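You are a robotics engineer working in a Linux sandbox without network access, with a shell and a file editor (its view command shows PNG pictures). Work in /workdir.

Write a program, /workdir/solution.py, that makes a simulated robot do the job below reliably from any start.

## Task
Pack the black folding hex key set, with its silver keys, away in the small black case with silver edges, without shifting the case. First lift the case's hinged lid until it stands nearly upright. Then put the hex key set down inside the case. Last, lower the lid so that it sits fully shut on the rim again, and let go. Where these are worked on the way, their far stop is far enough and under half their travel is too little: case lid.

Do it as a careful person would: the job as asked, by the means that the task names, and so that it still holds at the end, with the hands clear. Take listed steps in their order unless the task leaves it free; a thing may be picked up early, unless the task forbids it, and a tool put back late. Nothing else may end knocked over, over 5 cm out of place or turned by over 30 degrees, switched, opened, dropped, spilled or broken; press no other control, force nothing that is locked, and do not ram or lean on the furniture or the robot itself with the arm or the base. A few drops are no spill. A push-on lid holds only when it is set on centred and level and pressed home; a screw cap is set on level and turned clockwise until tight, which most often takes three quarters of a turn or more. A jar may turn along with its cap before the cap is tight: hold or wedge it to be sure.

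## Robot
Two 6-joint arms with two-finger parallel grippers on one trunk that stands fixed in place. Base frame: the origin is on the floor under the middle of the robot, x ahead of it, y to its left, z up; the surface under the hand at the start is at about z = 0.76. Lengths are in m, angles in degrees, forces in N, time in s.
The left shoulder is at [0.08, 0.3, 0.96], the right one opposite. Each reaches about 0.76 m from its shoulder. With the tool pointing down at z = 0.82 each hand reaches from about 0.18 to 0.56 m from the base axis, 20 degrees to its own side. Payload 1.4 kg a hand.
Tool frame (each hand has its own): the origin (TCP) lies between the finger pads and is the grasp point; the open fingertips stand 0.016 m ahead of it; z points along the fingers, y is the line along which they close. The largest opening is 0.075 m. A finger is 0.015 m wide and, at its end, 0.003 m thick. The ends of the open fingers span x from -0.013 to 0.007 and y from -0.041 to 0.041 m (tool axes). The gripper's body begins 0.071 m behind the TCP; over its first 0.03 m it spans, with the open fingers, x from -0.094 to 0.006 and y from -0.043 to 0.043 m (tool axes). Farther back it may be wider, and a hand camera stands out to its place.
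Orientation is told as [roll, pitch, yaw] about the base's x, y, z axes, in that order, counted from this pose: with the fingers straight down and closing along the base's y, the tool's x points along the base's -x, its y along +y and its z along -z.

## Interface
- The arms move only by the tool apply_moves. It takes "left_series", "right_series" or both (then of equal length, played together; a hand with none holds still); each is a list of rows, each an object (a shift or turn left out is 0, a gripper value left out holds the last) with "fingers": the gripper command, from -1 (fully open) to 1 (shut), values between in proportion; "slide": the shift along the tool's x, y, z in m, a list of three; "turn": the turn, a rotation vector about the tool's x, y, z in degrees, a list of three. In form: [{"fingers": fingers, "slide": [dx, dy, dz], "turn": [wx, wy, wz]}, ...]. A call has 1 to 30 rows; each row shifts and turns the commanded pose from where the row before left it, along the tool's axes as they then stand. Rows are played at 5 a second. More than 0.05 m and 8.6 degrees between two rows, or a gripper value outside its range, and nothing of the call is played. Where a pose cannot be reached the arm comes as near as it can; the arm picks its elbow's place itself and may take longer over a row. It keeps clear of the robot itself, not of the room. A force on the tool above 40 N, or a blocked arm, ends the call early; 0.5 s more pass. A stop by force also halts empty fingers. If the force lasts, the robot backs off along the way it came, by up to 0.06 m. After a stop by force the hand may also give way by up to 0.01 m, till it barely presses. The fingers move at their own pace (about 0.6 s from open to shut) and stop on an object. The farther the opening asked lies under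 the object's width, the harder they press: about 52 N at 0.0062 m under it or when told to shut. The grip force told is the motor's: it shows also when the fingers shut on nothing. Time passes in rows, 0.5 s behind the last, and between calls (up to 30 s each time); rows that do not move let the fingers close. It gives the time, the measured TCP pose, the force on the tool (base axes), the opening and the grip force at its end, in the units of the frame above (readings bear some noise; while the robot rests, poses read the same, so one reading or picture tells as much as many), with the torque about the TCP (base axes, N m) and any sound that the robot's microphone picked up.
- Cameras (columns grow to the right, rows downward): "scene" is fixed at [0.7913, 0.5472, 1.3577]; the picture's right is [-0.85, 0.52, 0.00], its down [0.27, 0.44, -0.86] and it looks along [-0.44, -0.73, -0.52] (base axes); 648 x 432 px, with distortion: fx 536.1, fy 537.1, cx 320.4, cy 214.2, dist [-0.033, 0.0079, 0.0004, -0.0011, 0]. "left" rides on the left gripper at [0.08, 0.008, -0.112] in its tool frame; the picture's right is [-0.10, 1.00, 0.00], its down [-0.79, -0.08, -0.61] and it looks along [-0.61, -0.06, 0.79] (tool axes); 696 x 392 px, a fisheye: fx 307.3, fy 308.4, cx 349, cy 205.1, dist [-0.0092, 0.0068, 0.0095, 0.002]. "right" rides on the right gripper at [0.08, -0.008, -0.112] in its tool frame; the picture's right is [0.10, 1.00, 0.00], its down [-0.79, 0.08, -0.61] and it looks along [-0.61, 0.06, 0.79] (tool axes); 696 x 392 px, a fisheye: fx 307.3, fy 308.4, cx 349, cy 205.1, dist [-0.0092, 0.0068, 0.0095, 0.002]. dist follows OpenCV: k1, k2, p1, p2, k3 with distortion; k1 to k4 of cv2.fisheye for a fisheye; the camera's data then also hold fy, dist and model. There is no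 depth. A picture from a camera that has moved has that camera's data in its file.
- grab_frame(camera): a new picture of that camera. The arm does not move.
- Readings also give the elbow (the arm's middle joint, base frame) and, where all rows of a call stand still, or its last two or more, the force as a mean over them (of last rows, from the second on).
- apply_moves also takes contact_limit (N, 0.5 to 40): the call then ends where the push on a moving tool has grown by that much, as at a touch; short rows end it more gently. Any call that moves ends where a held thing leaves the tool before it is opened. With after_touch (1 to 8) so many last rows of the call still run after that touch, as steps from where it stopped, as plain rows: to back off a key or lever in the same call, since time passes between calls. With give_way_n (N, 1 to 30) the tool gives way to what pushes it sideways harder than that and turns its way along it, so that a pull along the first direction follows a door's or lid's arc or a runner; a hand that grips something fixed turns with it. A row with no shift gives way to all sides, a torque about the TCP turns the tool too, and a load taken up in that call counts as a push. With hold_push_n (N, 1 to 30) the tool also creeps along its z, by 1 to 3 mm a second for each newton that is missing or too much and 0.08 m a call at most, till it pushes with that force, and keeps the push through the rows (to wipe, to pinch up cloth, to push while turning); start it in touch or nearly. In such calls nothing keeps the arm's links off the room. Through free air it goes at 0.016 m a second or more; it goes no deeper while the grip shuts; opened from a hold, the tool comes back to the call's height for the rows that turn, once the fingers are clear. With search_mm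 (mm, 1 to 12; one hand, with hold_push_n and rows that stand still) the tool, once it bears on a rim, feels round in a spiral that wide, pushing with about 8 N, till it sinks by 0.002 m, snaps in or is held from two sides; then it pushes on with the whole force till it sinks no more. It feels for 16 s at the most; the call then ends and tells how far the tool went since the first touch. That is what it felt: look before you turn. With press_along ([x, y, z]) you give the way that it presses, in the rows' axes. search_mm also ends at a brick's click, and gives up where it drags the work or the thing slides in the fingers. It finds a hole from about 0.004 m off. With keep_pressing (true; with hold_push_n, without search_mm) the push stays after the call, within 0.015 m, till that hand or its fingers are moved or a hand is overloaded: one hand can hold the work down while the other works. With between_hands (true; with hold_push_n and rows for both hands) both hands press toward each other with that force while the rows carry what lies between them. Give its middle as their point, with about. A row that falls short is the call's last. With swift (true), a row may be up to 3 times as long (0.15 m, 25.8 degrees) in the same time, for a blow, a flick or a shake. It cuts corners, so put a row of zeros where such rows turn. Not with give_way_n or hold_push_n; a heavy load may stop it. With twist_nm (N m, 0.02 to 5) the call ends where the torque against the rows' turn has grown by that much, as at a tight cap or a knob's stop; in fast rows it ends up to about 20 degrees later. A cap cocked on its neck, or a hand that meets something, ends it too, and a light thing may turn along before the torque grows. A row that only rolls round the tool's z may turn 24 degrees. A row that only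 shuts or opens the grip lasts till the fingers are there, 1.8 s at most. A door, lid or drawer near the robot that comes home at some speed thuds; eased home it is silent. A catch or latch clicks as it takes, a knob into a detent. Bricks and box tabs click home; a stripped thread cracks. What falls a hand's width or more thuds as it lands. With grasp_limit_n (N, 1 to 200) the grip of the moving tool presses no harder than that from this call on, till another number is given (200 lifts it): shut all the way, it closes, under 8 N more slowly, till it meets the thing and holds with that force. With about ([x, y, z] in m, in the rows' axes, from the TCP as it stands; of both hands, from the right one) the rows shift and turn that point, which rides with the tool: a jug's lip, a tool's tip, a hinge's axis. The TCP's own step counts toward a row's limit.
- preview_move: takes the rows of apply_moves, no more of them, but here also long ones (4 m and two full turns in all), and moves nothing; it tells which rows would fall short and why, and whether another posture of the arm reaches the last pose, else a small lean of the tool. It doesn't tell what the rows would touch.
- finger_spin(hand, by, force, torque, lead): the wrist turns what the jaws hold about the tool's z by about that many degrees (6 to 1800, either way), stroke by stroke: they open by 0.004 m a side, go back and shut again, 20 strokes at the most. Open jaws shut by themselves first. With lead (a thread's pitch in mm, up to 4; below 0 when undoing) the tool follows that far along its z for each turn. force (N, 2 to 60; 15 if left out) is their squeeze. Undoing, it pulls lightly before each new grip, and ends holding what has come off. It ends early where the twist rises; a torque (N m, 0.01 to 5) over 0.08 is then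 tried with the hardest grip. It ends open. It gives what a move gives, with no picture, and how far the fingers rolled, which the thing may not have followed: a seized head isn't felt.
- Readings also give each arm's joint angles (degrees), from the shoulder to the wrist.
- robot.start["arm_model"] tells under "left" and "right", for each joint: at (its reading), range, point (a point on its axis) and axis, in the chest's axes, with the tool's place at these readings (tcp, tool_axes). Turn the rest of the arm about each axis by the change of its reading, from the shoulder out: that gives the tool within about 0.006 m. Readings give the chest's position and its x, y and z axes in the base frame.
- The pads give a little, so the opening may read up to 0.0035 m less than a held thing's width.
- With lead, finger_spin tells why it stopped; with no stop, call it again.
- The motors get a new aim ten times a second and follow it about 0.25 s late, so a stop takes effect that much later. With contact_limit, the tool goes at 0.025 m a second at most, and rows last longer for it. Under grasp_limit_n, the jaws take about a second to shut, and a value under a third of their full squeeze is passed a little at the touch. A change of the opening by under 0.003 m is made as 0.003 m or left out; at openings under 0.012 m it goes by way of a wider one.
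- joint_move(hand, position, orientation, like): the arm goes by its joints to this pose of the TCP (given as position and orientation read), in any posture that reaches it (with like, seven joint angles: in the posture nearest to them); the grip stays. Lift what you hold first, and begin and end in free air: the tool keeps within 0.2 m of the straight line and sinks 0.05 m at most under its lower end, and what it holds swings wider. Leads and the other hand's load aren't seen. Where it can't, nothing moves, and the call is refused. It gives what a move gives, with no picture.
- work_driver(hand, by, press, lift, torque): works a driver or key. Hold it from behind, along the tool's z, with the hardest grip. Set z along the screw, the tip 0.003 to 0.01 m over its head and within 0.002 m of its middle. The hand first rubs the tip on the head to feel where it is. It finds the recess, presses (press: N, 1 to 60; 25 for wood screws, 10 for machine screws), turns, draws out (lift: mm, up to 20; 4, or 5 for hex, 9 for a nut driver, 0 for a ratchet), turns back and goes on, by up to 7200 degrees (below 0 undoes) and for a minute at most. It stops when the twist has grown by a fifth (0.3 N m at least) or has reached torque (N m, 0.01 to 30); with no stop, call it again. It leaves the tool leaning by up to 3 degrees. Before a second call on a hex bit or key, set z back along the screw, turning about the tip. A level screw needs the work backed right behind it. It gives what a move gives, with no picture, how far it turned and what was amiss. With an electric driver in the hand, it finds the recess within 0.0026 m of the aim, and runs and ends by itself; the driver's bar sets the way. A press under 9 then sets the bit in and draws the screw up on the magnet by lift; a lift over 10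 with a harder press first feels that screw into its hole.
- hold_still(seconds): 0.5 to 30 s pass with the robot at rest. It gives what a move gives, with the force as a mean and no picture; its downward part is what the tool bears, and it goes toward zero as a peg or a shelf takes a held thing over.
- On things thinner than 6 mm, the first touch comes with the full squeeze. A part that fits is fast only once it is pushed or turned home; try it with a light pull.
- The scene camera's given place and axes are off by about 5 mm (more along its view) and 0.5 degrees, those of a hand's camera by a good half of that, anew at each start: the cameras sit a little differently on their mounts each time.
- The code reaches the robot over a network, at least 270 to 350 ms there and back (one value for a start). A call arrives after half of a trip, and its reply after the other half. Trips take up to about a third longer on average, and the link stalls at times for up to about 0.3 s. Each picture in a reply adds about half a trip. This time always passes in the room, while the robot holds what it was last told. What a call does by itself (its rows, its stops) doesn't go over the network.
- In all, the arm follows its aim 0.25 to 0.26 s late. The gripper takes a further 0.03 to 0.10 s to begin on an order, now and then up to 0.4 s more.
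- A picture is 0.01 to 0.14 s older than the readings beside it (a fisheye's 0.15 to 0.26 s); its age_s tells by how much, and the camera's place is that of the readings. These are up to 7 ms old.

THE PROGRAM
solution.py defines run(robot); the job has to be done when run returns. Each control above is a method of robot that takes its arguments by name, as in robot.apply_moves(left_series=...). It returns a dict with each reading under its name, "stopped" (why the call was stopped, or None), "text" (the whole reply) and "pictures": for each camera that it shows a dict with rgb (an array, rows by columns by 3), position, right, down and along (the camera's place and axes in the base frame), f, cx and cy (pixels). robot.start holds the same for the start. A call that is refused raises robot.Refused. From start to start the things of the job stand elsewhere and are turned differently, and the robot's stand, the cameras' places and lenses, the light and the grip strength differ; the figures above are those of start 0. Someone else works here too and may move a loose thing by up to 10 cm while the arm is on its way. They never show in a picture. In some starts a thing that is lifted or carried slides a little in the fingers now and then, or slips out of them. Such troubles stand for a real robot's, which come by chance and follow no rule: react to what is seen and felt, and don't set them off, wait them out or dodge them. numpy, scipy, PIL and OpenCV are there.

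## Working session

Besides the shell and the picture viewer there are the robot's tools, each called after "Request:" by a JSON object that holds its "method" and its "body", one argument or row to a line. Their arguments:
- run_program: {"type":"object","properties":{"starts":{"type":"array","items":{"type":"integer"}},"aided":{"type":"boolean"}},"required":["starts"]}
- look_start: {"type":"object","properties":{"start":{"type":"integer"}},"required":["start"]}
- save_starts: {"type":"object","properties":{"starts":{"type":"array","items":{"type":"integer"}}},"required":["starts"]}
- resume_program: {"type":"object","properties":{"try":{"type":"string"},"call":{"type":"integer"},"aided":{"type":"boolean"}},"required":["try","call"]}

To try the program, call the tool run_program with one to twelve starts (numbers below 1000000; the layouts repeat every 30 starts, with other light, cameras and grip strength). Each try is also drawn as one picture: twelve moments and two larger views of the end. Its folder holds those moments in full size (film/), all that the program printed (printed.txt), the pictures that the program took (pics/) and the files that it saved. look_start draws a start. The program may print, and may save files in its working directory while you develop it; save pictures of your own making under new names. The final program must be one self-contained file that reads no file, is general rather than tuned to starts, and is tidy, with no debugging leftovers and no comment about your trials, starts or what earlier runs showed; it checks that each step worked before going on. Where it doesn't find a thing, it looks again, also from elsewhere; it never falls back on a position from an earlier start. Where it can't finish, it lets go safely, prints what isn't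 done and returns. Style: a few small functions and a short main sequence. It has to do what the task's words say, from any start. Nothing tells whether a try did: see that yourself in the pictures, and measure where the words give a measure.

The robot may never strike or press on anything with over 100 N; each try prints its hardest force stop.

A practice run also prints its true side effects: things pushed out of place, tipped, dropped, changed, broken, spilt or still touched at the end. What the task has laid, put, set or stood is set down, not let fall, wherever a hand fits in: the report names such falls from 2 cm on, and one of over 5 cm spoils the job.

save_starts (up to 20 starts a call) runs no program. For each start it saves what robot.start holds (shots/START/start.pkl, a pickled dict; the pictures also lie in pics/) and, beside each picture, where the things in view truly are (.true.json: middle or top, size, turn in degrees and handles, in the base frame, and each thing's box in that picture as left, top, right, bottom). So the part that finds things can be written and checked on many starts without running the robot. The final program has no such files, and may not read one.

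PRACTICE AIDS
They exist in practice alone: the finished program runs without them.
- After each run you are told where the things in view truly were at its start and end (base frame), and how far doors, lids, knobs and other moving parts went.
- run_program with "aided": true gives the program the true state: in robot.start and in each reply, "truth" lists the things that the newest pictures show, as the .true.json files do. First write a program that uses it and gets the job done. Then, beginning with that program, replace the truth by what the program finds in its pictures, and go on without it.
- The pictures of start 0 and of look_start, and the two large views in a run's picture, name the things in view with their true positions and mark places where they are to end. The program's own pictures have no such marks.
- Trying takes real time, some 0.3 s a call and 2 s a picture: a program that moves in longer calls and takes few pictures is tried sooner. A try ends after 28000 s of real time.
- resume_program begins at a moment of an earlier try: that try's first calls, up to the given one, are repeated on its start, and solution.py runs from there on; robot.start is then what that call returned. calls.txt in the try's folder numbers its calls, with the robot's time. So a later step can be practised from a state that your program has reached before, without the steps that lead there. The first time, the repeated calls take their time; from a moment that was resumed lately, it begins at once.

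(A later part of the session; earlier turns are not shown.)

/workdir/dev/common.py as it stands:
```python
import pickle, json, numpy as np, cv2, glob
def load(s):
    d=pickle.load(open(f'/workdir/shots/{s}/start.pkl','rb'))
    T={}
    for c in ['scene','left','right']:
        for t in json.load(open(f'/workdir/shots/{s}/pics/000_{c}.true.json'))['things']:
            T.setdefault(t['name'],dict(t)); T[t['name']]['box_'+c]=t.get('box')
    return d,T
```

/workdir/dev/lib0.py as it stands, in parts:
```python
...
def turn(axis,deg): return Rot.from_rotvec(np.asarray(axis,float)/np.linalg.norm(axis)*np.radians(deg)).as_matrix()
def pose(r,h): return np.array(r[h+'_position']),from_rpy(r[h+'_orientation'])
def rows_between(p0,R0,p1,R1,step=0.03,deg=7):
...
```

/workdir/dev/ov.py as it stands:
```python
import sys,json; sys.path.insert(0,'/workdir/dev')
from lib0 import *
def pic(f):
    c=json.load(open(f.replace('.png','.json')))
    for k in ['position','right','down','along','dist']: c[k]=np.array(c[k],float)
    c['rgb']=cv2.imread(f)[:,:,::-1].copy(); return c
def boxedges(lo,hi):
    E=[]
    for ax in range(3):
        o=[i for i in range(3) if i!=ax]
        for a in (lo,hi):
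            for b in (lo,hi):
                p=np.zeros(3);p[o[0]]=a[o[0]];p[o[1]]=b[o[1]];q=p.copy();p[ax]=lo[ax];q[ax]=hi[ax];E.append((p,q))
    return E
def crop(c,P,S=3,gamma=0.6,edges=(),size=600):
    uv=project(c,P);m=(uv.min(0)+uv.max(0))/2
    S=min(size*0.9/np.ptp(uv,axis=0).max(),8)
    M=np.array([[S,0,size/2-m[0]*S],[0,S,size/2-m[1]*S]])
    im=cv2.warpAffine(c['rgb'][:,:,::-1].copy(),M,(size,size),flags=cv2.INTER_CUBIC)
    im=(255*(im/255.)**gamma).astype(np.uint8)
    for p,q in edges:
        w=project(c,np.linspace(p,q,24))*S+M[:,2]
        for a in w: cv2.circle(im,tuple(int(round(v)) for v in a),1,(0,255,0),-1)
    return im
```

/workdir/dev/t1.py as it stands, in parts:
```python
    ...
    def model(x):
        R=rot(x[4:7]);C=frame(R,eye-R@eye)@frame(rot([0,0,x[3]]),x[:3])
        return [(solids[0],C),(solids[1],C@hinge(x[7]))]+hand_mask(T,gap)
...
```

View /workdir/viz/a.png

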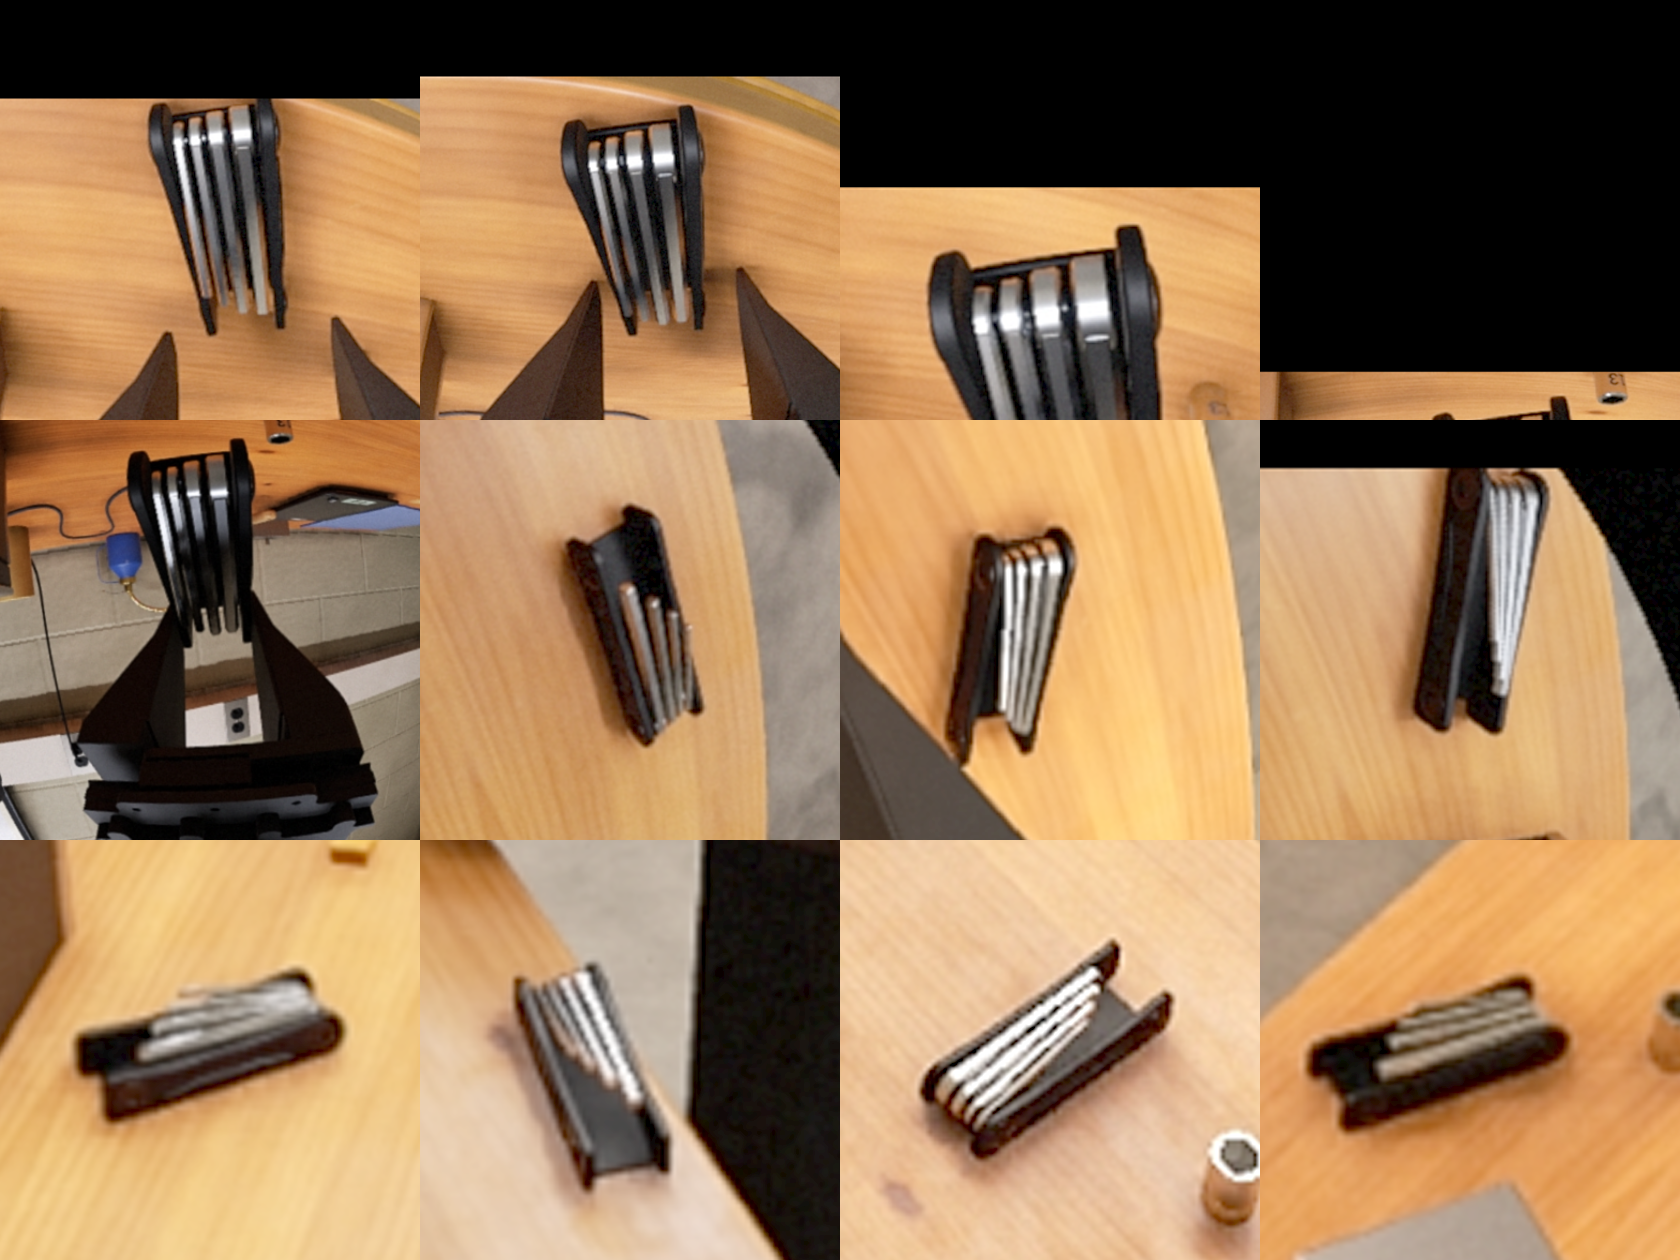

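```bash
cd /workdir; cat > dev/vis.py <<'E'
import cv2
import numpy as np
from scipy.ndimage import map_coordinates
from scipy.spatial import ConvexHull
from scipy.spatial.transform import Rotation

TABLE = 0.76
X, Y, Z = np.eye(3)
AIR, BLACK, METAL, GREY, HIDDEN = range(5)
inv, norm = np.linalg.inv, np.linalg.norm


def unit(v):
    return v / norm(v, axis=-1, keepdims=True)


def rot(axis, degrees=1.0):
    v = np.asarray(axis, float) * np.asarray(degrees, float)[..., None]
    return Rotation.from_rotvec(v.reshape(-1, 3), degrees=True).as_matrix().reshape(v.shape + (3,))


def frame(R=np.eye(3), p=(0, 0, 0)):
    R, p = np.asarray(R), np.asarray(p)
    T = np.zeros(np.broadcast_shapes(R.shape[:-2], p.shape[:-1]) + (4, 4))
    T[..., :3, :3], T[..., :3, 3], T[..., 3, 3] = R, p, 1
    return T


def about(R, point):
    return frame(R, point - R @ point)


def place(T, points):
    return points @ np.swapaxes(T[..., :3, :3], -1, -2) + T[..., None, :3, 3]


def grid(*axes):
    return np.stack(np.meshgrid(*axes, indexing='ij'), -1).reshape(-1, len(axes)).astype(float)


class Solid:
    """A convex part: its bounding planes, and points and directions along its edges."""

    def __init__(self, look, corners):
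        corners = np.array(corners, float)
        self.look, self.planes = look, np.unique(ConvexHull(corners).equations.round(6), axis=0)
        on = np.abs(corners @ self.planes[:, :3].T + self.planes[:, 3]) < 1e-5
        points, along = [], []
        for i, j in zip(*np.nonzero(np.triu(on.astype(int) @ on.T >= 2, 1))):
            edge = corners[j] - corners[i]
            n = int(norm(edge) / 0.004) + 1
            points += [corners[i] + edge * (k + 0.5) / n for k in range(n)]
            along += [unit(edge)] * n
        self.points, self.along = np.array(points), np.array(along)

    def hit(self, origin, rays):
        """How far along each ray the part is met."""
        slope = rays @ self.planes[:, :3].T + 1e-12
        t = -(self.planes[:, :3] @ origin + self.planes[:, 3]) / slope
        enter, leave = np.where(slope < 0, t, 0).max(1), np.where(slope > 0, t, 9).min(1)
        return np.where(enter < leave, enter, 9)


def box(look, xs, ys, zs):
    return Solid(look, grid(xs, ys, zs))


class Picture:
    def __init__(self, data):
        self.data = data
        self.pose = frame(np.stack([data[k] for k in ('right', 'down', 'along')], 1), data['position'])
        self.eye = self.pose[:3, 3]
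        rgb = cv2.GaussianBlur(data['rgb'].astype(np.float32), (0, 0), 0.7)
        self.planes = np.stack([rgb[..., 0], np.maximum(rgb[..., 0] - rgb[..., 2], 0)])

    def pixel(self, points):
        x, y, z = np.moveaxis((points - self.eye) @ self.pose[:3, :3], -1, 0)
        c, k = self.data, self.data['dist']
        r = np.hypot(x, y) + 1e-9
        if c['model'] == 'fisheye':
            a = np.minimum(np.arctan2(r, z), 1.5)
            s = a * np.polyval([*k[::-1], 1], a * a) / r
        else:
            a = np.minimum(r / np.maximum(z, 1e-6), 1.5)
            s = a * np.polyval([k[1], k[0], 1], a * a) / r
        return np.stack([c['cx'] + c['f'] * x * s, c['cy'] + c['fy'] * y * s], -1)

    def inside(self, uv):
        c = self.data
        ok = ((uv > 3) & (uv < np.array(c['rgb'].shape[1::-1]) - 4)).all(-1)
        return ok & (np.hypot(uv[..., 0] - c['cx'], uv[..., 1] - c['cy']) < 1.08 * c['f'])

    def value(self, plane, uv, order=1):
        return map_coordinates(self.planes, np.broadcast_arrays(plane, uv[..., 1], uv[..., 0]), order=order, mode='nearest')


class Outline:
    """The edges of a scene, a list of (solids, pose), that show in a picture as a step from dark to light."""

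    def __init__(self, pic, scene):
        parts = [(g, s, T, inv(T)) for g, (solids, T) in enumerate(scene) for s in solids]
        drawn = [part for part in parts if part[1].look != HIDDEN]
        group = np.concatenate([[g] * len(s.points) for g, s, _, _ in drawn])
        rays = np.concatenate([place(T, s.points) for _, s, T, _ in drawn]) - pic.eye
        along = np.concatenate([s.along @ T[:3, :3].T for _, s, T, _ in drawn])
        reach = norm(rays, axis=1)
        across = unit(np.cross(along, rays)) * reach[:, None] / pic.data['f']
        fan = np.concatenate([rays + k * across for k in (-1.7, -0.3, 0.3, 1.7)])
        depth = np.stack([s.hit(place(back, pic.eye)[0], fan @ back[:3, :3].T) for _, s, _, back in parts])
        looks = np.where(depth.min(0) < 9, np.array([s.look for _, s, _, _ in parts])[depth.argmin(0)], AIR).reshape(4, -1)
        black = (looks[1:3] == BLACK).any(0)
        dark = looks == np.where(black, BLACK, GREY)
        ok = (dark[0] == dark[1]) & (dark[1] != dark[2]) & (dark[2] == dark[3]) & (looks != HIDDEN).all(0)
        ok &= (depth.min(0).reshape(4, -1)[1:3].min(0) > 1 - 0.002 / reach) & pic.inside(pic.pixel(rays + pic.eye))
        ends = pic.eye + np.stack([rays, rays + across * np.where(dark[1], 1, -1)[:, None]], 1)
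        self.pic, self.plane = pic, np.where(black, 0, 1)[ok]
        self.local = [place(inv(T), ends[ok & (group == g)].reshape(-1, 3)) for g, (_, T) in enumerate(scene)]

    def pixels(self, scene):
        """Where the edges lie for other poses of the scene, and the way to their lighter side."""
        uv = self.pic.pixel(np.concatenate([place(T, p) for (_, T), p in zip(scene, self.local) if len(p)], -2))
        return uv[..., ::2, :], unit(uv[..., 1::2, :] - uv[..., ::2, :] + 1e-9)

    def contrast(self, scene, step):
        uv, normal = self.pixels(scene)
        dark, light = (self.pic.value(self.plane, uv + k * normal, 0) for k in (-step, step))
        return (np.clip((light - dark) / (light + dark + 25), -0.2, 0.5) * self.pic.inside(uv)).mean(-1)

    def offsets(self, uv, normal, span):
        """For each edge point: how far along its normal the picture's step lies, and how clear it is."""
        t = np.arange(-span - 2, span + 2.1, 0.5)
        line = self.pic.value(self.plane[:, None], uv[:, None] + t[:, None] * normal[:, None])
        rise, level, t = line[:, 4:] - line[:, :-4], line[:, 4:] + line[:, :-4] + 25, t[3:-3]
        peak = (rise[:, 1:-1] >= rise[:, :-2]) & (rise[:, 1:-1] >= rise[:, 2:])
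        clear = np.minimum(rise / level, 0.3)[:, 1:-1] / 0.3 * peak
        n, i = np.arange(len(uv)), (clear * np.exp(-0.7 * (t / span) ** 2)).argmax(1)
        a, b, c = rise[n, i], rise[n, i + 1], rise[n, i + 2]
        return t[i] + 0.25 * np.clip((a - c) / (a - 2 * b + c - 1e-6), -1, 1), np.clip(clear[n, i] * 2 - 0.4, 0, 1)


def fit(pic, model, prior, sigma, start, spans):
    """Adjusts the numbers of model(numbers) till its edges lie on the picture's. Gives the share of edges found, and them."""
    x, sigma = np.array(start, float), np.asarray(sigma, float)
    for span in spans:
        edges = Outline(pic, model(x))
        if len(edges.plane) < 20:
            return 0.0, x
        uv, normal = edges.pixels(model(x))
        offset, clear = edges.offsets(uv, normal, span)
        J = ((edges.pixels(model(x + 0.01 * np.diag(sigma)))[0] - uv) * normal).sum(-1).T * 100
        step = np.zeros(len(x))
        for scale in (0.6, 0.4, 0.3, 0.3):
            w = 0.3 * clear / (1 + ((offset - J @ step) / (scale * span)) ** 2) ** 2
            step = np.linalg.solve(J.T * w @ J + np.eye(len(x)), J.T * w @ offset + (prior - x) / (sigma + 1e-9) * (sigma > 0))
        x += step * sigma
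    return float(np.mean(clear * np.exp(-((offset - J @ step) / 1.5) ** 2))), x
E
cat > dev/models.py <<'E'
from vis import *
CASE=dict(a=0.0675,b=0.0375,sw=0.010,sp=0.0007,seam=0.090,pb=0.108,pt=0.112,po=0.0005,t0=-0.050,t1=-0.030,tz0=0.102,tz1=0.112,tp=0.005,z0=0.0)
def case_solids(d):
    a,b,sw,sp=d['a'],d['b'],d['sw'],d['sp']
    strip=lambda i,j,zs:Solid(METAL,[(i*x,j*y,z) for x,y in((a-sw,b+1e-4),(a+1e-4,b-sw),(a+sp,b+sp)) for z in zs])
    body=[box(BLACK,(-a,a),(-b,b),(d['z0'],d['seam']+0.0001))]+[strip(i,j,(d['z0'],d['seam'])) for i in(-1,1) for j in(-1,1)]
    po=d['po']
    lid=[box(BLACK,(-a,a),(-b,b),(d['seam']-0.0001,d['pb'])),box(METAL,(-a-po,a+po),(-b-po,b+po),(d['pb'],d['pt'])),box(GREY,(-a-po,a+po),(-b-po,b+po),(d['pt'],d['pt']+0.0001)),
         Solid(GREY,np.r_[grid((d['t0'],d['t1']),(-b-d['tp'],-b-1e-4),(d['tz0'],d['tz1']))])]+[strip(i,-1,(d['seam'],d['pb'])) for i in(-1,1)]
    return body,lid
HINGE=np.array([0,0.038,0.09])
def hinge(a): return about(rot(-X,a),HINGE)
FING=dict(xs=0.004,xb=0.004,zt=0.016,w=0.011,xm=-0.037,t0=0.003,t1=0.006,zm=-0.015,t2=0.02,zb=-0.052,xe=-0.075,i0=0.,i1=0.)
def finger_solids(d,s,look=BLACK):
    xs=d['xs']+(d['xb']-d['xs'])*(d['zt']-d['zm'])/(d['zt']-d['zb'])
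    tip=grid((d['xs'],d['xs']-d['w']),(s*d['i0'],s*d['t0']),[d['zt']])
    mid=grid((xs,d['xm']),(s*d['i1'],s*d['t1']),[d['zm']])
    base=grid((d['xb'],d['xe']),(s*d['i1'],s*d['t2']),[d['zb']])
    return [Solid(look,np.r_[tip,mid]),Solid(look,np.r_[mid,base])]
HEX=dict(l0=0.047,l1=0.047,w=0.0155,t=0.003,h0=0.018,h1=0.021,c0=0.003,c1=0.006,f0=0.042,f1=0.042,fh=0.003,kw=0.011,k1=0.043,kz=0.018,ka=-0.012,kb=-0.03,kaz=0.03,kbz=0.024)
def hex_solids(d):
    side=[(-d['l0'],d['c0']),(-d['l0']+d['c0'],0),(d['l1']-d['c1'],0),(d['l1'],d['c1']),(d['l1'],d['h1']-d['c1']),(d['l1']-d['c1'],d['h1']),(d['l1']-0.015,d['h1']),(-d['l0']+d['c0'],d['h0']),(-d['l0'],d['h0']-d['c0'])]
    out=[Solid(BLACK,[(x,s*y,z) for x,z in side for y in(d['w'],d['w']-d['t'])]) for s in(-1,1)]
    out.append(box(BLACK,(-d['f0'],d['f1']),(-d['w']+0.001,d['w']-0.001),(0,d['fh'])))
    kw=d['kw']
    out.append(Solid(METAL,np.r_[grid([d['k1']],(-kw,kw),(0.006,d['kz'])),[(d['ka'],kw,d['kaz']),(d['ka'],kw,d['kaz']-0.003),(d['kb'],-kw,d['kbz']),(d['kb'],-kw,d['kbz']-0.005)]]))
    return out
def hand_mask(T,gap):
    return [(MASK[s],T@frame(p=[0,s*gap/2,0])) for s in(-1,1)]+[(BODYMASK,T)]
MASK={s:[Solid(HIDDEN,[(x,s*y,z) for z,xs,ys in[(0.02,(0.008,-0.012),(-0.003,0.007)),(-0.052,(0.008,-0.09),(-0.003,0.024)),(-0.07,(0.008,-0.1),(-0.003,0.024))] for x in xs for y in ys])] for s in(-1,1)}
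BODYMASK=[box(HIDDEN,(-0.1,0.008),(-0.045,0.045),(-0.2,-0.058))]
MOUNT={h:frame(np.array([[s*0.098,0.995,0],[-0.787,s*0.0775,-0.612],[-0.609,s*0.06,0.791]]).T,[0.08,-s*0.008,-0.112]) for h,s in(('left',-1),('right',1))}
def draw(pic,scene,size=600,gamma=0.6,span=3,text=''):
    e=Outline(pic,scene)
    if len(e.plane)<2: return np.zeros((size,size,3),np.uint8)
    uv,normal=e.pixels(scene);off,clear=e.offsets(uv,normal,span)
    m=(uv.min(0)+uv.max(0))/2;S=min(size*0.85/np.ptp(uv,axis=0).max(),8)
    M=np.array([[S,0,size/2-m[0]*S],[0,S,size/2-m[1]*S]])
    im=cv2.warpAffine(pic.data['rgb'][:,:,::-1].copy(),M,(size,size),flags=cv2.INTER_CUBIC)
    im=(255*(im/255.)**gamma).astype(np.uint8)
    for a,o,c in zip(uv*S+M[:,2],off,clear): cv2.circle(im,tuple(int(round(v)) for v in a),1,(0,255,0) if c>0.5 and abs(o)<1.2 else (255,0,0),-1)
    cv2.putText(im,text,(4,14),0,0.5,(255,255,0),1)
    return im
def sheet(ims,cols,f='/workdir/viz/a.png'):
    ims=list(ims)
    while len(ims)%cols: ims.append(ims[0]*0)
    cv2.imwrite(f,np.vstack([np.hstack(ims[i:i+cols]) for i in range(0,len(ims),cols)]))
def joint(items,dims,sig,iters=6,spans=(4,3,3,2,2,2)):
    """items: (pic, mk(dims)->model, prior, sigma, x). Adjust dims by re-measuring the offsets."""
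    keys=list(sig);d=dict(dims);xs=[it[4] for it in items]
    for span in spans[:iters]:
        H=np.diag([1/sig[k]**2 for k in keys]);g=np.array([(dims[k]-d[k])/sig[k]**2 for k in keys]);Q=[]
        for n,(pic,mk,prior,sigma,_) in enumerate(items):
            m=mk(d);q,x=fit(pic,m,prior,sigma,xs[n],(span,span));xs[n]=x;Q.append(q)
            e=Outline(pic,m(x));uv,nor=e.pixels(m(x));off,cl=e.offsets(uv,nor,span)
            J=((e.pixels(m(x+0.01*np.diag(sigma)))[0]-uv)*nor).sum(-1).T*100
            K=[]
            for k in keys:
                d2=dict(d);d2[k]+=0.0002;m2=mk(d2)(x);e2=Outline(pic,m2);uv2,n2=e2.pixels(m2)
                D=np.linalg.norm(uv[:,None]-uv2[None],axis=2)+10*(1-nor@n2.T);j=D.argmin(1)
                v=((uv2[j]-uv)*nor).sum(1);v[np.abs(v)>0.9]=0;K.append(v/0.0002)
            K=np.array(K).T;w=0.3*cl/(1+(off/(0.5*span))**2)**2
            A=J.T*w@J+np.eye(len(x));B=J.T*w@K;b=J.T*w@off+(prior-x)/(np.array(sigma)+1e-9)*(np.array(sigma)>0)
            H+=K.T*w@K-B.T@np.linalg.solve(A,B);g+=K.T*w@off-B.T@np.linalg.solve(A,b)
        st=np.linalg.solve(H,g)
        for k,v in zip(keys,st): d[k]+=v
        print('score',np.mean(Q).round(3))
    print({k:round(float(v),4) for k,v in d.items()});print(dict(zip(keys,(np.sqrt(np.diag(inv(H)))*1000).round(2).tolist())))
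    return d,xs
E
python3 - <<'E'
import sys; sys.path.insert(0,'/workdir/dev')
from common import *
from lib0 import pose
from models import *
np.set_printoptions(precision=4,suppress=True,linewidth=200)
for s in (0,1,2):
  d,T=load(s)
  for h in('left','right'):
    p,R=pose(d,h);M=inv(frame(R,p))@Picture(d['pictures'][h]).pose
    print(s,h,M[:3,3],Rotation.from_matrix(MOUNT[h][:3,:3].T@M[:3,:3]).as_rotvec(degrees=True),d['pictures'][h]['f'],d[h+'_finger_gap'])
E
```

```text
0 left [ 0.0801  0.0076 -0.1125] [-0.0478 -0.011  -0.0568] 307.3 0.0751
0 right [ 0.0795 -0.0076 -0.1114] [-0.035  -0.0067 -0.0277] 307.3 0.0751
1 left [ 0.0805  0.0083 -0.1129] [ 0.0859 -0.0099  0.0508] 307.3 0.0749
1 right [ 0.0801 -0.0082 -0.1112] [ 0.0542 -0.0042  0.1249] 307.3 0.0749
2 left [ 0.0792  0.0081 -0.1128] [ 0.0414 -0.0987 -0.0188] 307.3 0.075
2 right [ 0.0806 -0.0074 -0.1116] [ 0.0357 -0.0938  0.0204] 307.3 0.075
```

```bash
cd /workdir; cat > dev/t2.py <<'E'
import sys,pickle; sys.path.insert(0,'/workdir/dev')
from common import *
from models import *
np.set_printoptions(precision=2,suppress=True,linewidth=200)
LOW=[box(HIDDEN,(-0.1,0.012),(-0.07,0.07),(-0.2,-0.045))]
items=[]
for s in range(30):
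  d,T=load(s)
  for h in('left','right'):
    pic=Picture(d['pictures'][h]);gap=0.075
    def mk(dd,pic=pic,h=h):
        so={s:finger_solids(dd,s) for s in(-1,1)}
        def model(x):
            T=pic.pose@frame(rot(x[...,3:6]))@inv(MOUNT[h])@frame(p=x[...,:3])
            return [(so[s],T@frame(p=[0,s*gap/2,0])) for s in(-1,1)]+[(LOW,T)]
        return model
    sg=[0.002]*3+[0.25]*3
    q,x=fit(pic,mk(FING),np.zeros(6),sg,np.zeros(6),(10,7,5,3))
    items.append((pic,mk,np.zeros(6),sg,x))
d,xs=joint(items,FING,{k:0.003 for k in('xs','xb','zt','w','xm','t0','t1','t2','xe','i0','i1')})
xs=np.array(xs);print(xs[::2].mean(0)*1000,xs[1::2].mean(0)*1000,xs.std(0)*1000)
sheet([draw(it[0],it[1](d)(x),640)[140:500] for it,x in list(zip(items,xs))[:6]],3)
pickle.dump(d,open('/workdir/dev/fing.pkl','wb'))
E
time python3 dev/t2.py
```

```text
score 0.432
score 0.569
score 0.686
score 0.67
score 0.668
score 0.669
{'xs': 0.0073, 'xb': 0.0085, 'zt': 0.0131, 'w': 0.0115, 'xm': -0.0327, 't0': 0.0022, 't1': 0.0069, 'zm': -0.015, 't2': 0.0216, 'zb': -0.052, 'xe': -0.075, 'i0': -0.0004, 'i1': 0.0008}
{'xs': 0.68, 'xb': 0.78, 'zt': 1.06, 'w': 0.59, 'xm': 2.27, 't0': 0.35, 't1': 0.38, 't2': 0.94, 'xe': 3.0, 'i0': 0.33, 'i1': 0.48}
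[  0.29   0.88  -0.01   9.08  26.49 -18.76] [ -0.13  -0.35   0.15  -0.96 -16.56  -5.36] [ 1.57  1.55  0.91 47.4  62.26 42.56]
real	0m25.268s
user	0m24.900s
sys	0m0.398s
```

View /workdir/viz/a.png

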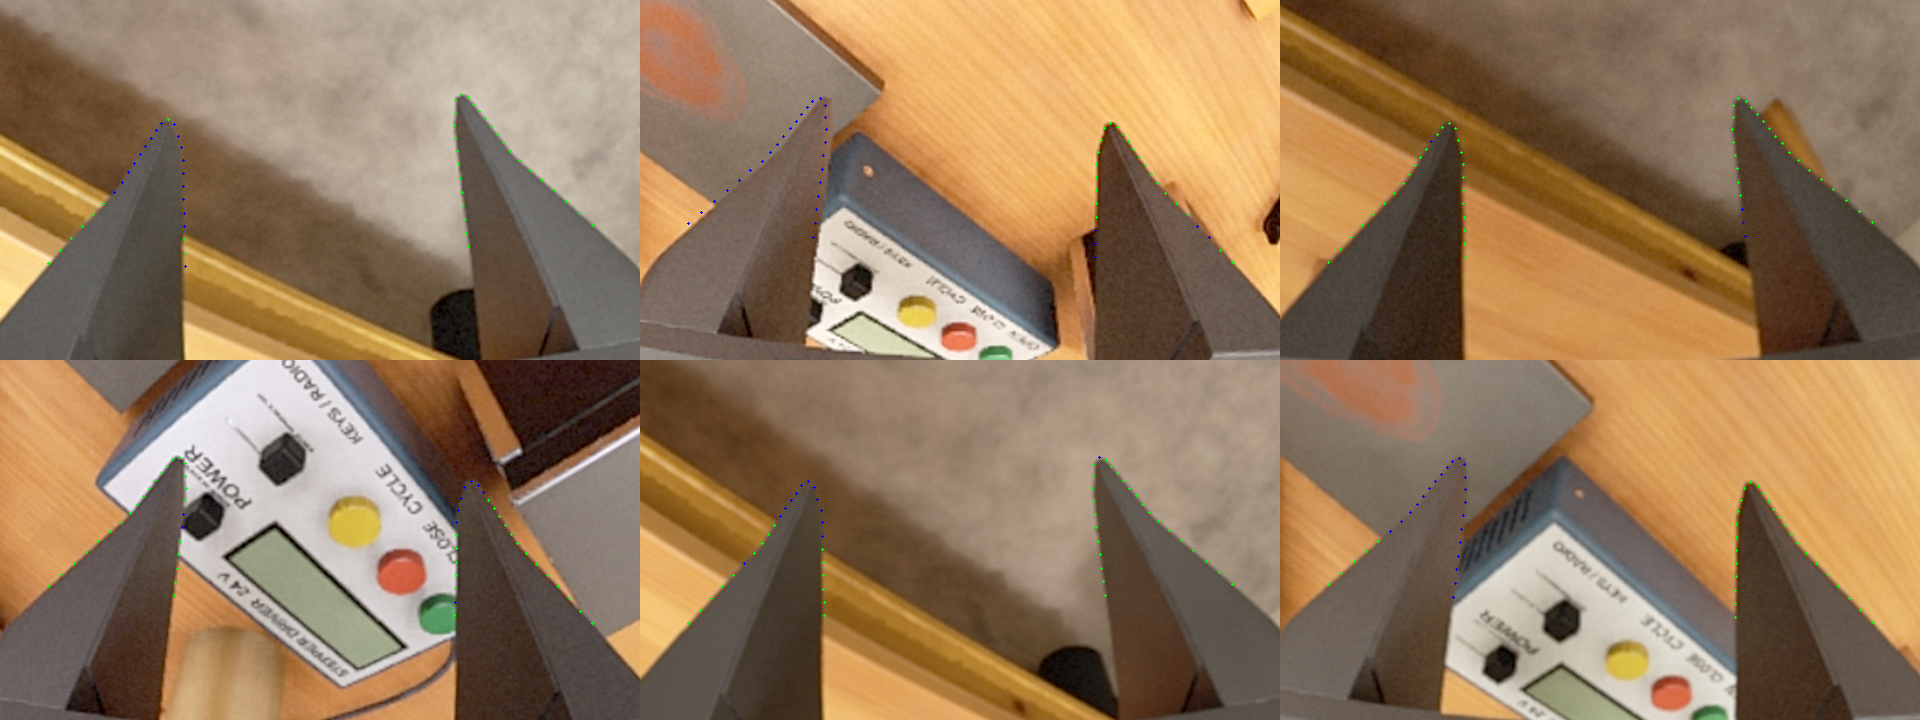

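```bash
cd /workdir; cat > dev/t2.py <<'E'
import sys,pickle; sys.path.insert(0,'/workdir/dev')
from common import *
from models import *
from ov import pic as loadpic
np.set_printoptions(precision=2,suppress=True,linewidth=200)
LOW=[box(HIDDEN,(-0.1,0.012),(-0.07,0.07),(-0.2,-0.045))]
items=[]
P=[(load(s)[0]['pictures'][h],h,0.075) for s in range(30) for h in('left','right')]
P+=[(loadpic(f'runs/006_start22/pics/{i:03d}_right.png'),'right',0) for i in(7,24,34,39)]*3+[(loadpic(f'runs/007_start21/pics/{i:03d}_left.png'),'left',0) for i in(9,28,48,57,86,88)]*3
for c,h,gap in P:
    pic=Picture(c)
    def mk(dd,pic=pic,h=h,gap=gap):
        so={s:finger_solids(dd,s) for s in(-1,1)}
        def model(x):
            T=pic.pose@frame(rot(x[...,3:6]))@inv(MOUNT[h])@frame(p=x[...,:3])
            return [(so[s],T@frame(p=[0,s*gap/2,0])) for s in(-1,1)]+[(LOW,T)]
        return model
    sg=[0.002]*3+[0.25]*3
    F=pickle.load(open('/workdir/dev/fing.pkl','rb'))
    q,x=fit(pic,mk(F),np.zeros(6),sg,np.zeros(6),(10,7,5,3))
    if q>0.5: items.append((pic,mk,np.zeros(6),sg,x))
d,xs=joint(items,F,{k:0.01 for k in('xs','xb','zt','w','xm','t0','t1','t2','i0','i1')})
xs=np.array(xs);print(len(xs),xs.mean(0)*1000,xs.std(0)*1000)
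sheet([draw(it[0],it[1](d)(x),480) for it,x in list(zip(items,xs))[-4:]],4)
pickle.dump(d,open('/workdir/dev/fing2.pkl','wb'))
E
time python3 dev/t2.py
```

```text
score 0.779
score 0.784
score 0.787
score 0.76
score 0.759
score 0.758
{'xs': 0.0085, 'xb': 0.0089, 'zt': 0.0115, 'w': 0.0117, 'xm': -0.0241, 't0': 0.0017, 't1': 0.0063, 'zm': -0.015, 't2': 0.0213, 'zb': -0.052, 'xe': -0.075, 'i0': -0.0008, 'i1': -0.0008}
{'xs': 0.34, 'xb': 0.29, 'zt': 0.48, 'w': 0.57, 'xm': 2.3, 't0': 0.11, 't1': 0.12, 't2': 0.16, 'i0': 0.15, 'i1': 0.49}
80 [  0.     0.4   -0.06  -0.07   4.43 -12.73] [ 1.53  1.41  0.97 44.13 54.27 37.01]
real	0m26.161s
user	0m25.917s
sys	0m0.356s
```

View /workdir/viz/a.png

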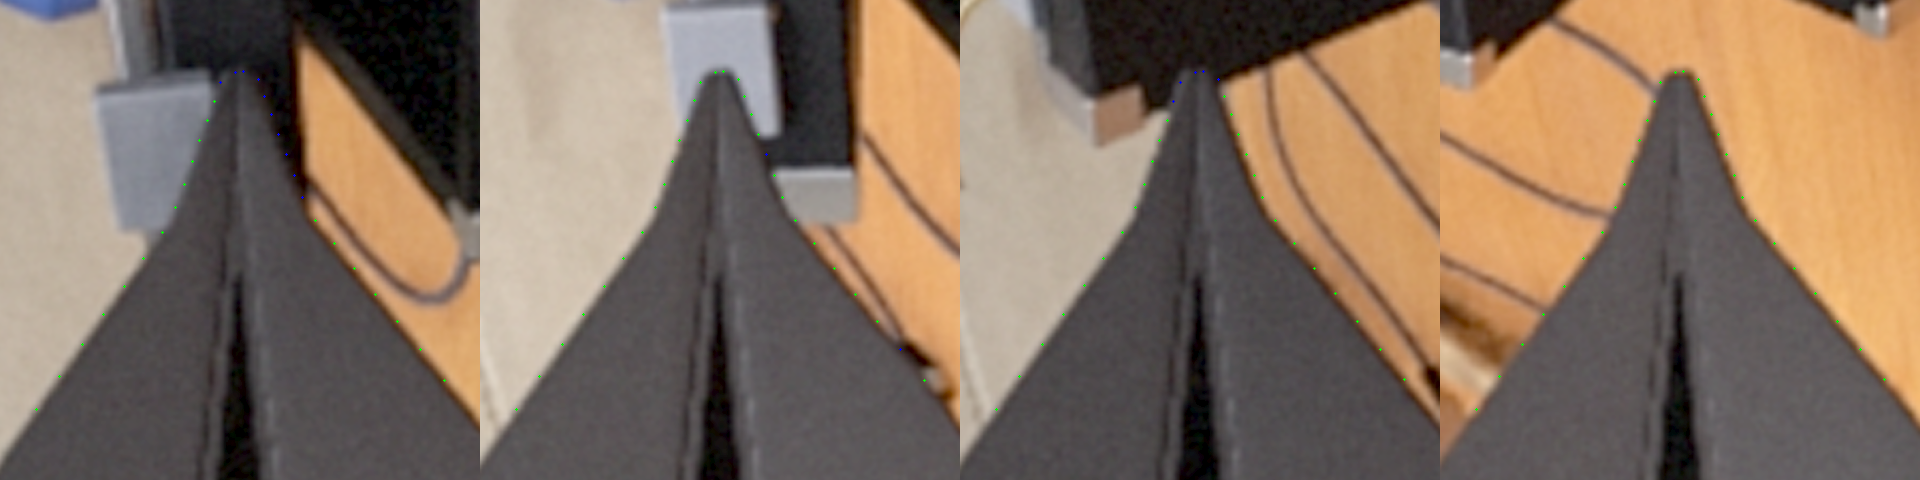

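```bash
cd /workdir; cat > dev/find.py <<'E'
from models import *
def case_scene(so):
    return lambda T,a:[(so[0],T),(so[1],T@hinge(a))]
def hex_scene(so):
    return lambda T,a:[(so,T)]
def modeller(pic,parts,mask=()):
    def model(x):
        T=pic.pose@frame(rot(x[...,4:7]))@inv(pic.pose)@frame(rot(Z,x[...,3]),x[...,:3])
        return parts(T,x[...,7])+list(mask)
    return model
def peaks(scores,candidates,apart,count):
    found=[]
    for _ in range(count):
        found.append(candidates[scores.argmax()])
        scores=np.where((np.abs(candidates-found[-1])<apart).all(1),-9,scores)
    return found
def search(pic,parts,height,angle=0,mask=()):
    model=modeller(pic,parts,mask)
    spots=grid(np.arange(0.15,0.95,0.006),np.arange(-0.6,0.6,0.006),[TABLE],[0],[0],[0],[0],[angle])
    uv=pic.pixel(spots[:,:3]+height*Z)
    dark=cv2.erode(pic.planes[0],np.ones((13,13)))<0.3*np.median(pic.planes[0])+15
    dark&=cv2.dilate(pic.planes[0],np.ones((61,61)))>0.7*np.median(pic.planes[0])
    spots=spots[pic.inside(uv)&(map_coordinates(dark,uv.T[::-1],order=0)>0)]
    spots[:,3]=np.degrees(np.arctan2(*(spots[:,:2]-pic.eye[:2]).T[::-1]))
    middle=spots[norm(spots[:,:2]-[0.55,-0.03],axis=1).argmin()]
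    turns=np.arange(0,180,10)[:,None]*np.eye(8)[3]
    scores=[]
    for turn in turns:
        edges=Outline(pic,model(middle+turn));edges.thin(40)
        scores.append(edges.contrast(model(spots+turn),3))
    best=peaks(np.concatenate(scores),np.concatenate(spots+turns[:,None]),[0.02,0.02,1,25,1,1,1,1],6)
    sigma=[0.02,0.02,0.002,15,0.2,0.2,0.2,0]
    fits=sorted([fit(pic,model,x,sigma,x,(6,4,3,2)) for b in best for x in(b,b+180*np.eye(8)[3])],key=lambda f:-f[0])
    return fits,len(spots)
E
python3 - <<'E'
s=open('/workdir/dev/vis.py').read()
s=s.replace('''    def pixels(self, scene):''','''    def thin(self, count):
        step = max(1, len(self.plane) // count)
        ends = np.cumsum([len(p) // 2 for p in self.local])[:-1]
        self.plane = np.concatenate([p[::step] for p in np.split(self.plane, ends)])
        self.local = [p.reshape(-1, 2, 3)[::step].reshape(-1, 3) for p in self.local]

    def pixels(self, scene):''')
open('/workdir/dev/vis.py','w').write(s)
E
cat > dev/t3.py <<'E'
import sys,pickle,time; sys.path.insert(0,'/workdir/dev')
from common import *
from find import *
np.set_printoptions(precision=1,suppress=True,linewidth=200)
w=lambda a:(a+180)%360-180
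for s in range(int(sys.argv[1]),int(sys.argv[2])):
    d,T=load(s);pic=Picture(d['pictures']['scene']);out=f'{s:2d}'
    for n,parts,h in(('instrument case',case_scene(case_solids(CASE)),0.045),('folding hex key set',hex_scene(hex_solids(HEX)),0.008)):
        t=time.time();fits,ns=search(pic,parts,h);tr=T[n]
        q,x=fits[0];other=max([f[0] for f in fits if norm(f[1][:2]-x[:2])>0.03]+[0]);flip=max([f[0] for f in fits if abs(w(f[1][3]-x[3]))>150 and norm(f[1][:2]-x[:2])<0.02]+[0])
        out+=f" | q{q:.2f} flip{flip:.2f} oth{other:.2f} e{(x[:2]-tr['centre'][:2])*1000} {w(x[3]-tr['yaw']):.0f} n{ns} {time.time()-t:.1f}s"
    print(out)
E
export OMP_NUM_THREADS=1 OPENBLAS_NUM_THREADS=1; (python3 dev/t3.py 0 15 > /tmp/a & python3 dev/t3.py 15 30 > /tmp/b; wait); cat /tmp/a /tmp/b
```

```text
 0 | q0.30 flip0.29 oth0.29 e[-421.7 -431.3] -163 n6154 1.5s | q0.82 flip0.66 oth0.44 e[-2.4 -7.7] 0 n4829 0.9s
 1 | q0.40 flip0.34 oth0.36 e[468.6 -96.7] -179 n7911 1.7s | q0.87 flip0.70 oth0.64 e[-1.   4.1] -0 n7604 1.5s
 2 | q0.76 flip0.70 oth0.36 e[ 4.5 -6.6] 0 n4624 1.3s | q0.66 flip0.59 oth0.43 e[  9.3 -10.2] -0 n3946 0.7s
 3 | q0.80 flip0.70 oth0.38 e[-7.8 12. ] 0 n5294 1.3s | q0.71 flip0.56 oth0.50 e[-7.9 17.9] 1 n5014 1.2s
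 4 | q0.88 flip0.82 oth0.38 e[-2.6 12.3] 0 n4237 1.1s | q0.40 flip0.38 oth0.40 e[-225.8  311.3] 115 n3631 0.7s
 5 | q0.88 flip0.79 oth0.46 e[ 9.  -8.1] -0 n5421 1.4s | q0.76 flip0.62 oth0.37 e[ 10.5 -10.3] 1 n4582 0.9s
 6 | q0.78 flip0.70 oth0.24 e[-2.5  2.8] -1 n6217 1.5s | q0.81 flip0.64 oth0.42 e[-1.6  3.3] 1 n5556 1.0s
 7 | q0.92 flip0.86 oth0.44 e[-7.1 -8.1] 1 n7893 1.7s | q0.79 flip0.59 oth0.46 e[ -4.5 -10. ] 1 n6994 1.5s
 8 | q0.35 flip0.34 oth0.33 e[22.9 30.7] -90 n7192 1.7s | q0.78 flip0.73 oth0.48 e[-4.4 -2.6] -1 n6275 1.2s
 9 | q0.86 flip0.78 oth0.42 e[-4.  -2.3] 1 n6854 1.6s | q0.78 flip0.69 oth0.52 e[-1.   0.3] 1 n5581 1.0s
10 | q0.45 flip0.39 oth0.42 e[306.7 110.6] -26 n3764 1.1s | q0.70 flip0.69 oth0.48 e[  4.7 -11.1] -1 n3568 0.6s
11 | q0.72 flip0.68 oth0.37 e[  4.2 -17.4] -1 n6723 1.5s | q0.87 flip0.71 oth0.59 e[  5.1 -15.8] -1 n6570 1.2s
12 | q0.71 flip0.68 oth0.40 e[-6.1 -3. ] -0 n4251 1.1s | q0.79 flip0.68 oth0.33 e[-9.4 -4.8] 1 n3447 0.8s
13 | q0.79 flip0.74 oth0.31 e[-1.4  0.9] 0 n6561 1.6s | q0.68 flip0.55 oth0.47 e[-0.5  2.7] 0 n5851 1.0s
14 | q0.40 flip0.35 oth0.39 e[233.9   4.9] 26 n3495 0.9s | q0.87 flip0.68 oth0.44 e[-9.1  4.3] 0 n3040 0.5s
15 | q0.85 flip0.79 oth0.39 e[-4.5  3.8] -1 n7252 1.6s | q0.83 flip0.79 oth0.43 e[-7.1  2. ] 0 n6430 1.2s
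16 | q0.40 flip0.36 oth0.40 e[ -16.3 -212.8] 26 n4733 1.1s | q0.82 flip0.70 oth0.50 e[-1.7 -7.1] -1 n4514 0.8s
17 | q0.84 flip0.75 oth0.40 e[ 7.  -4.7] -1 n5801 1.4s | q0.92 flip0.77 oth0.54 e[ 6.6 -3.8] -1 n5432 1.1s
18 | q0.45 flip0.42 oth0.37 e[ 4.2 17.6] 0 n5402 1.4s | q0.80 flip0.72 oth0.44 e[-0.8  1. ] -1 n4631 0.9s
19 | q0.82 flip0.78 oth0.42 e[ 0.5 -0.7] -0 n6551 1.6s | q0.84 flip0.63 oth0.48 e[ 0.3 -6. ] 2 n5936 1.2s
20 | q0.82 flip0.76 oth0.39 e[ 1.9 -5.2] 0 n7886 1.8s | q0.54 flip0.34 oth0.46 e[-333.2 -593.8] -134 n6958 1.4s
21 | q0.88 flip0.81 oth0.36 e[  0.2 -17.8] -0 n7601 1.7s | q0.90 flip0.68 oth0.54 e[ -1.6 -21. ] -0 n6729 1.3s
22 | q0.85 flip0.79 oth0.34 e[0.4 0.1] -0 n4531 1.2s | q0.65 flip0.59 oth0.39 e[ 2.3 -1.7] -1 n3667 0.7s
23 | q0.93 flip0.86 oth0.37 e[-9.1 -3.9] -0 n6399 1.6s | q0.80 flip0.71 oth0.48 e[-8.7 -3.1] 1 n5778 1.1s
24 | q0.78 flip0.69 oth0.33 e[-3.8 -0. ] 0 n5889 1.5s | q0.72 flip0.56 oth0.43 e[-5.2  1.5] -0 n4687 0.8s
25 | q0.91 flip0.83 oth0.44 e[-3.4  5.9] -0 n6285 1.5s | q0.85 flip0.72 oth0.58 e[-1.5  4.2] -0 n5930 1.1s
26 | q0.71 flip0.63 oth0.41 e[  3.9 -10.1] 1 n4511 1.1s | q0.85 flip0.63 oth0.47 e[  1.  -23.1] 0 n4117 0.7s
27 | q0.86 flip0.79 oth0.36 e[-4.3  1.7] 1 n6440 1.5s | q0.75 flip0.74 oth0.47 e[-5.5  2.5] -0 n5587 1.1s
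28 | q0.86 flip0.78 oth0.35 e[-4.3  3.1] 0 n6190 1.5s | q0.78 flip0.68 oth0.48 e[-2.7  3.2] 2 n5007 0.9s
29 | q0.87 flip0.78 oth0.39 e[-9.2 -0.5] -1 n5771 1.3s | q0.43 flip0.42 oth0.36 e[-111.1 -424.5] -100 n5038 0.9s
```

```bash
cd /workdir; cat > dev/t4.py <<'E'
import sys,pickle,time; sys.path.insert(0,'/workdir/dev')
from common import *
from find import *
ims=[]
for s,k in [(s,0) for s in(0,1,8,10,14,16,18,11,12)]+[(s,1) for s in(4,20,29)]:
    d,T=load(s);pic=Picture(d['pictures']['scene'])
    n,parts,h=(('instrument case',case_scene(case_solids(CASE)),0.045),('folding hex key set',hex_scene(hex_solids(HEX)),0.008))[k]
    m=modeller(pic,parts);x=np.array([*T[n]['centre'][:2],0.76,T[n]['yaw'],0,0,0,0])
    q,x=fit(pic,m,x,[0.02,0.02,0.002,3,0.2,0.2,0.2,0],x,(10,6,4,3,2))
    ims.append(draw(pic,m(x),400,text=f'{s} {q:.2f} med {np.median(pic.planes[0]):.0f}',gamma=1))
sheet(ims,4)
E
python3 dev/t4.py
```

```text
(no output)
```

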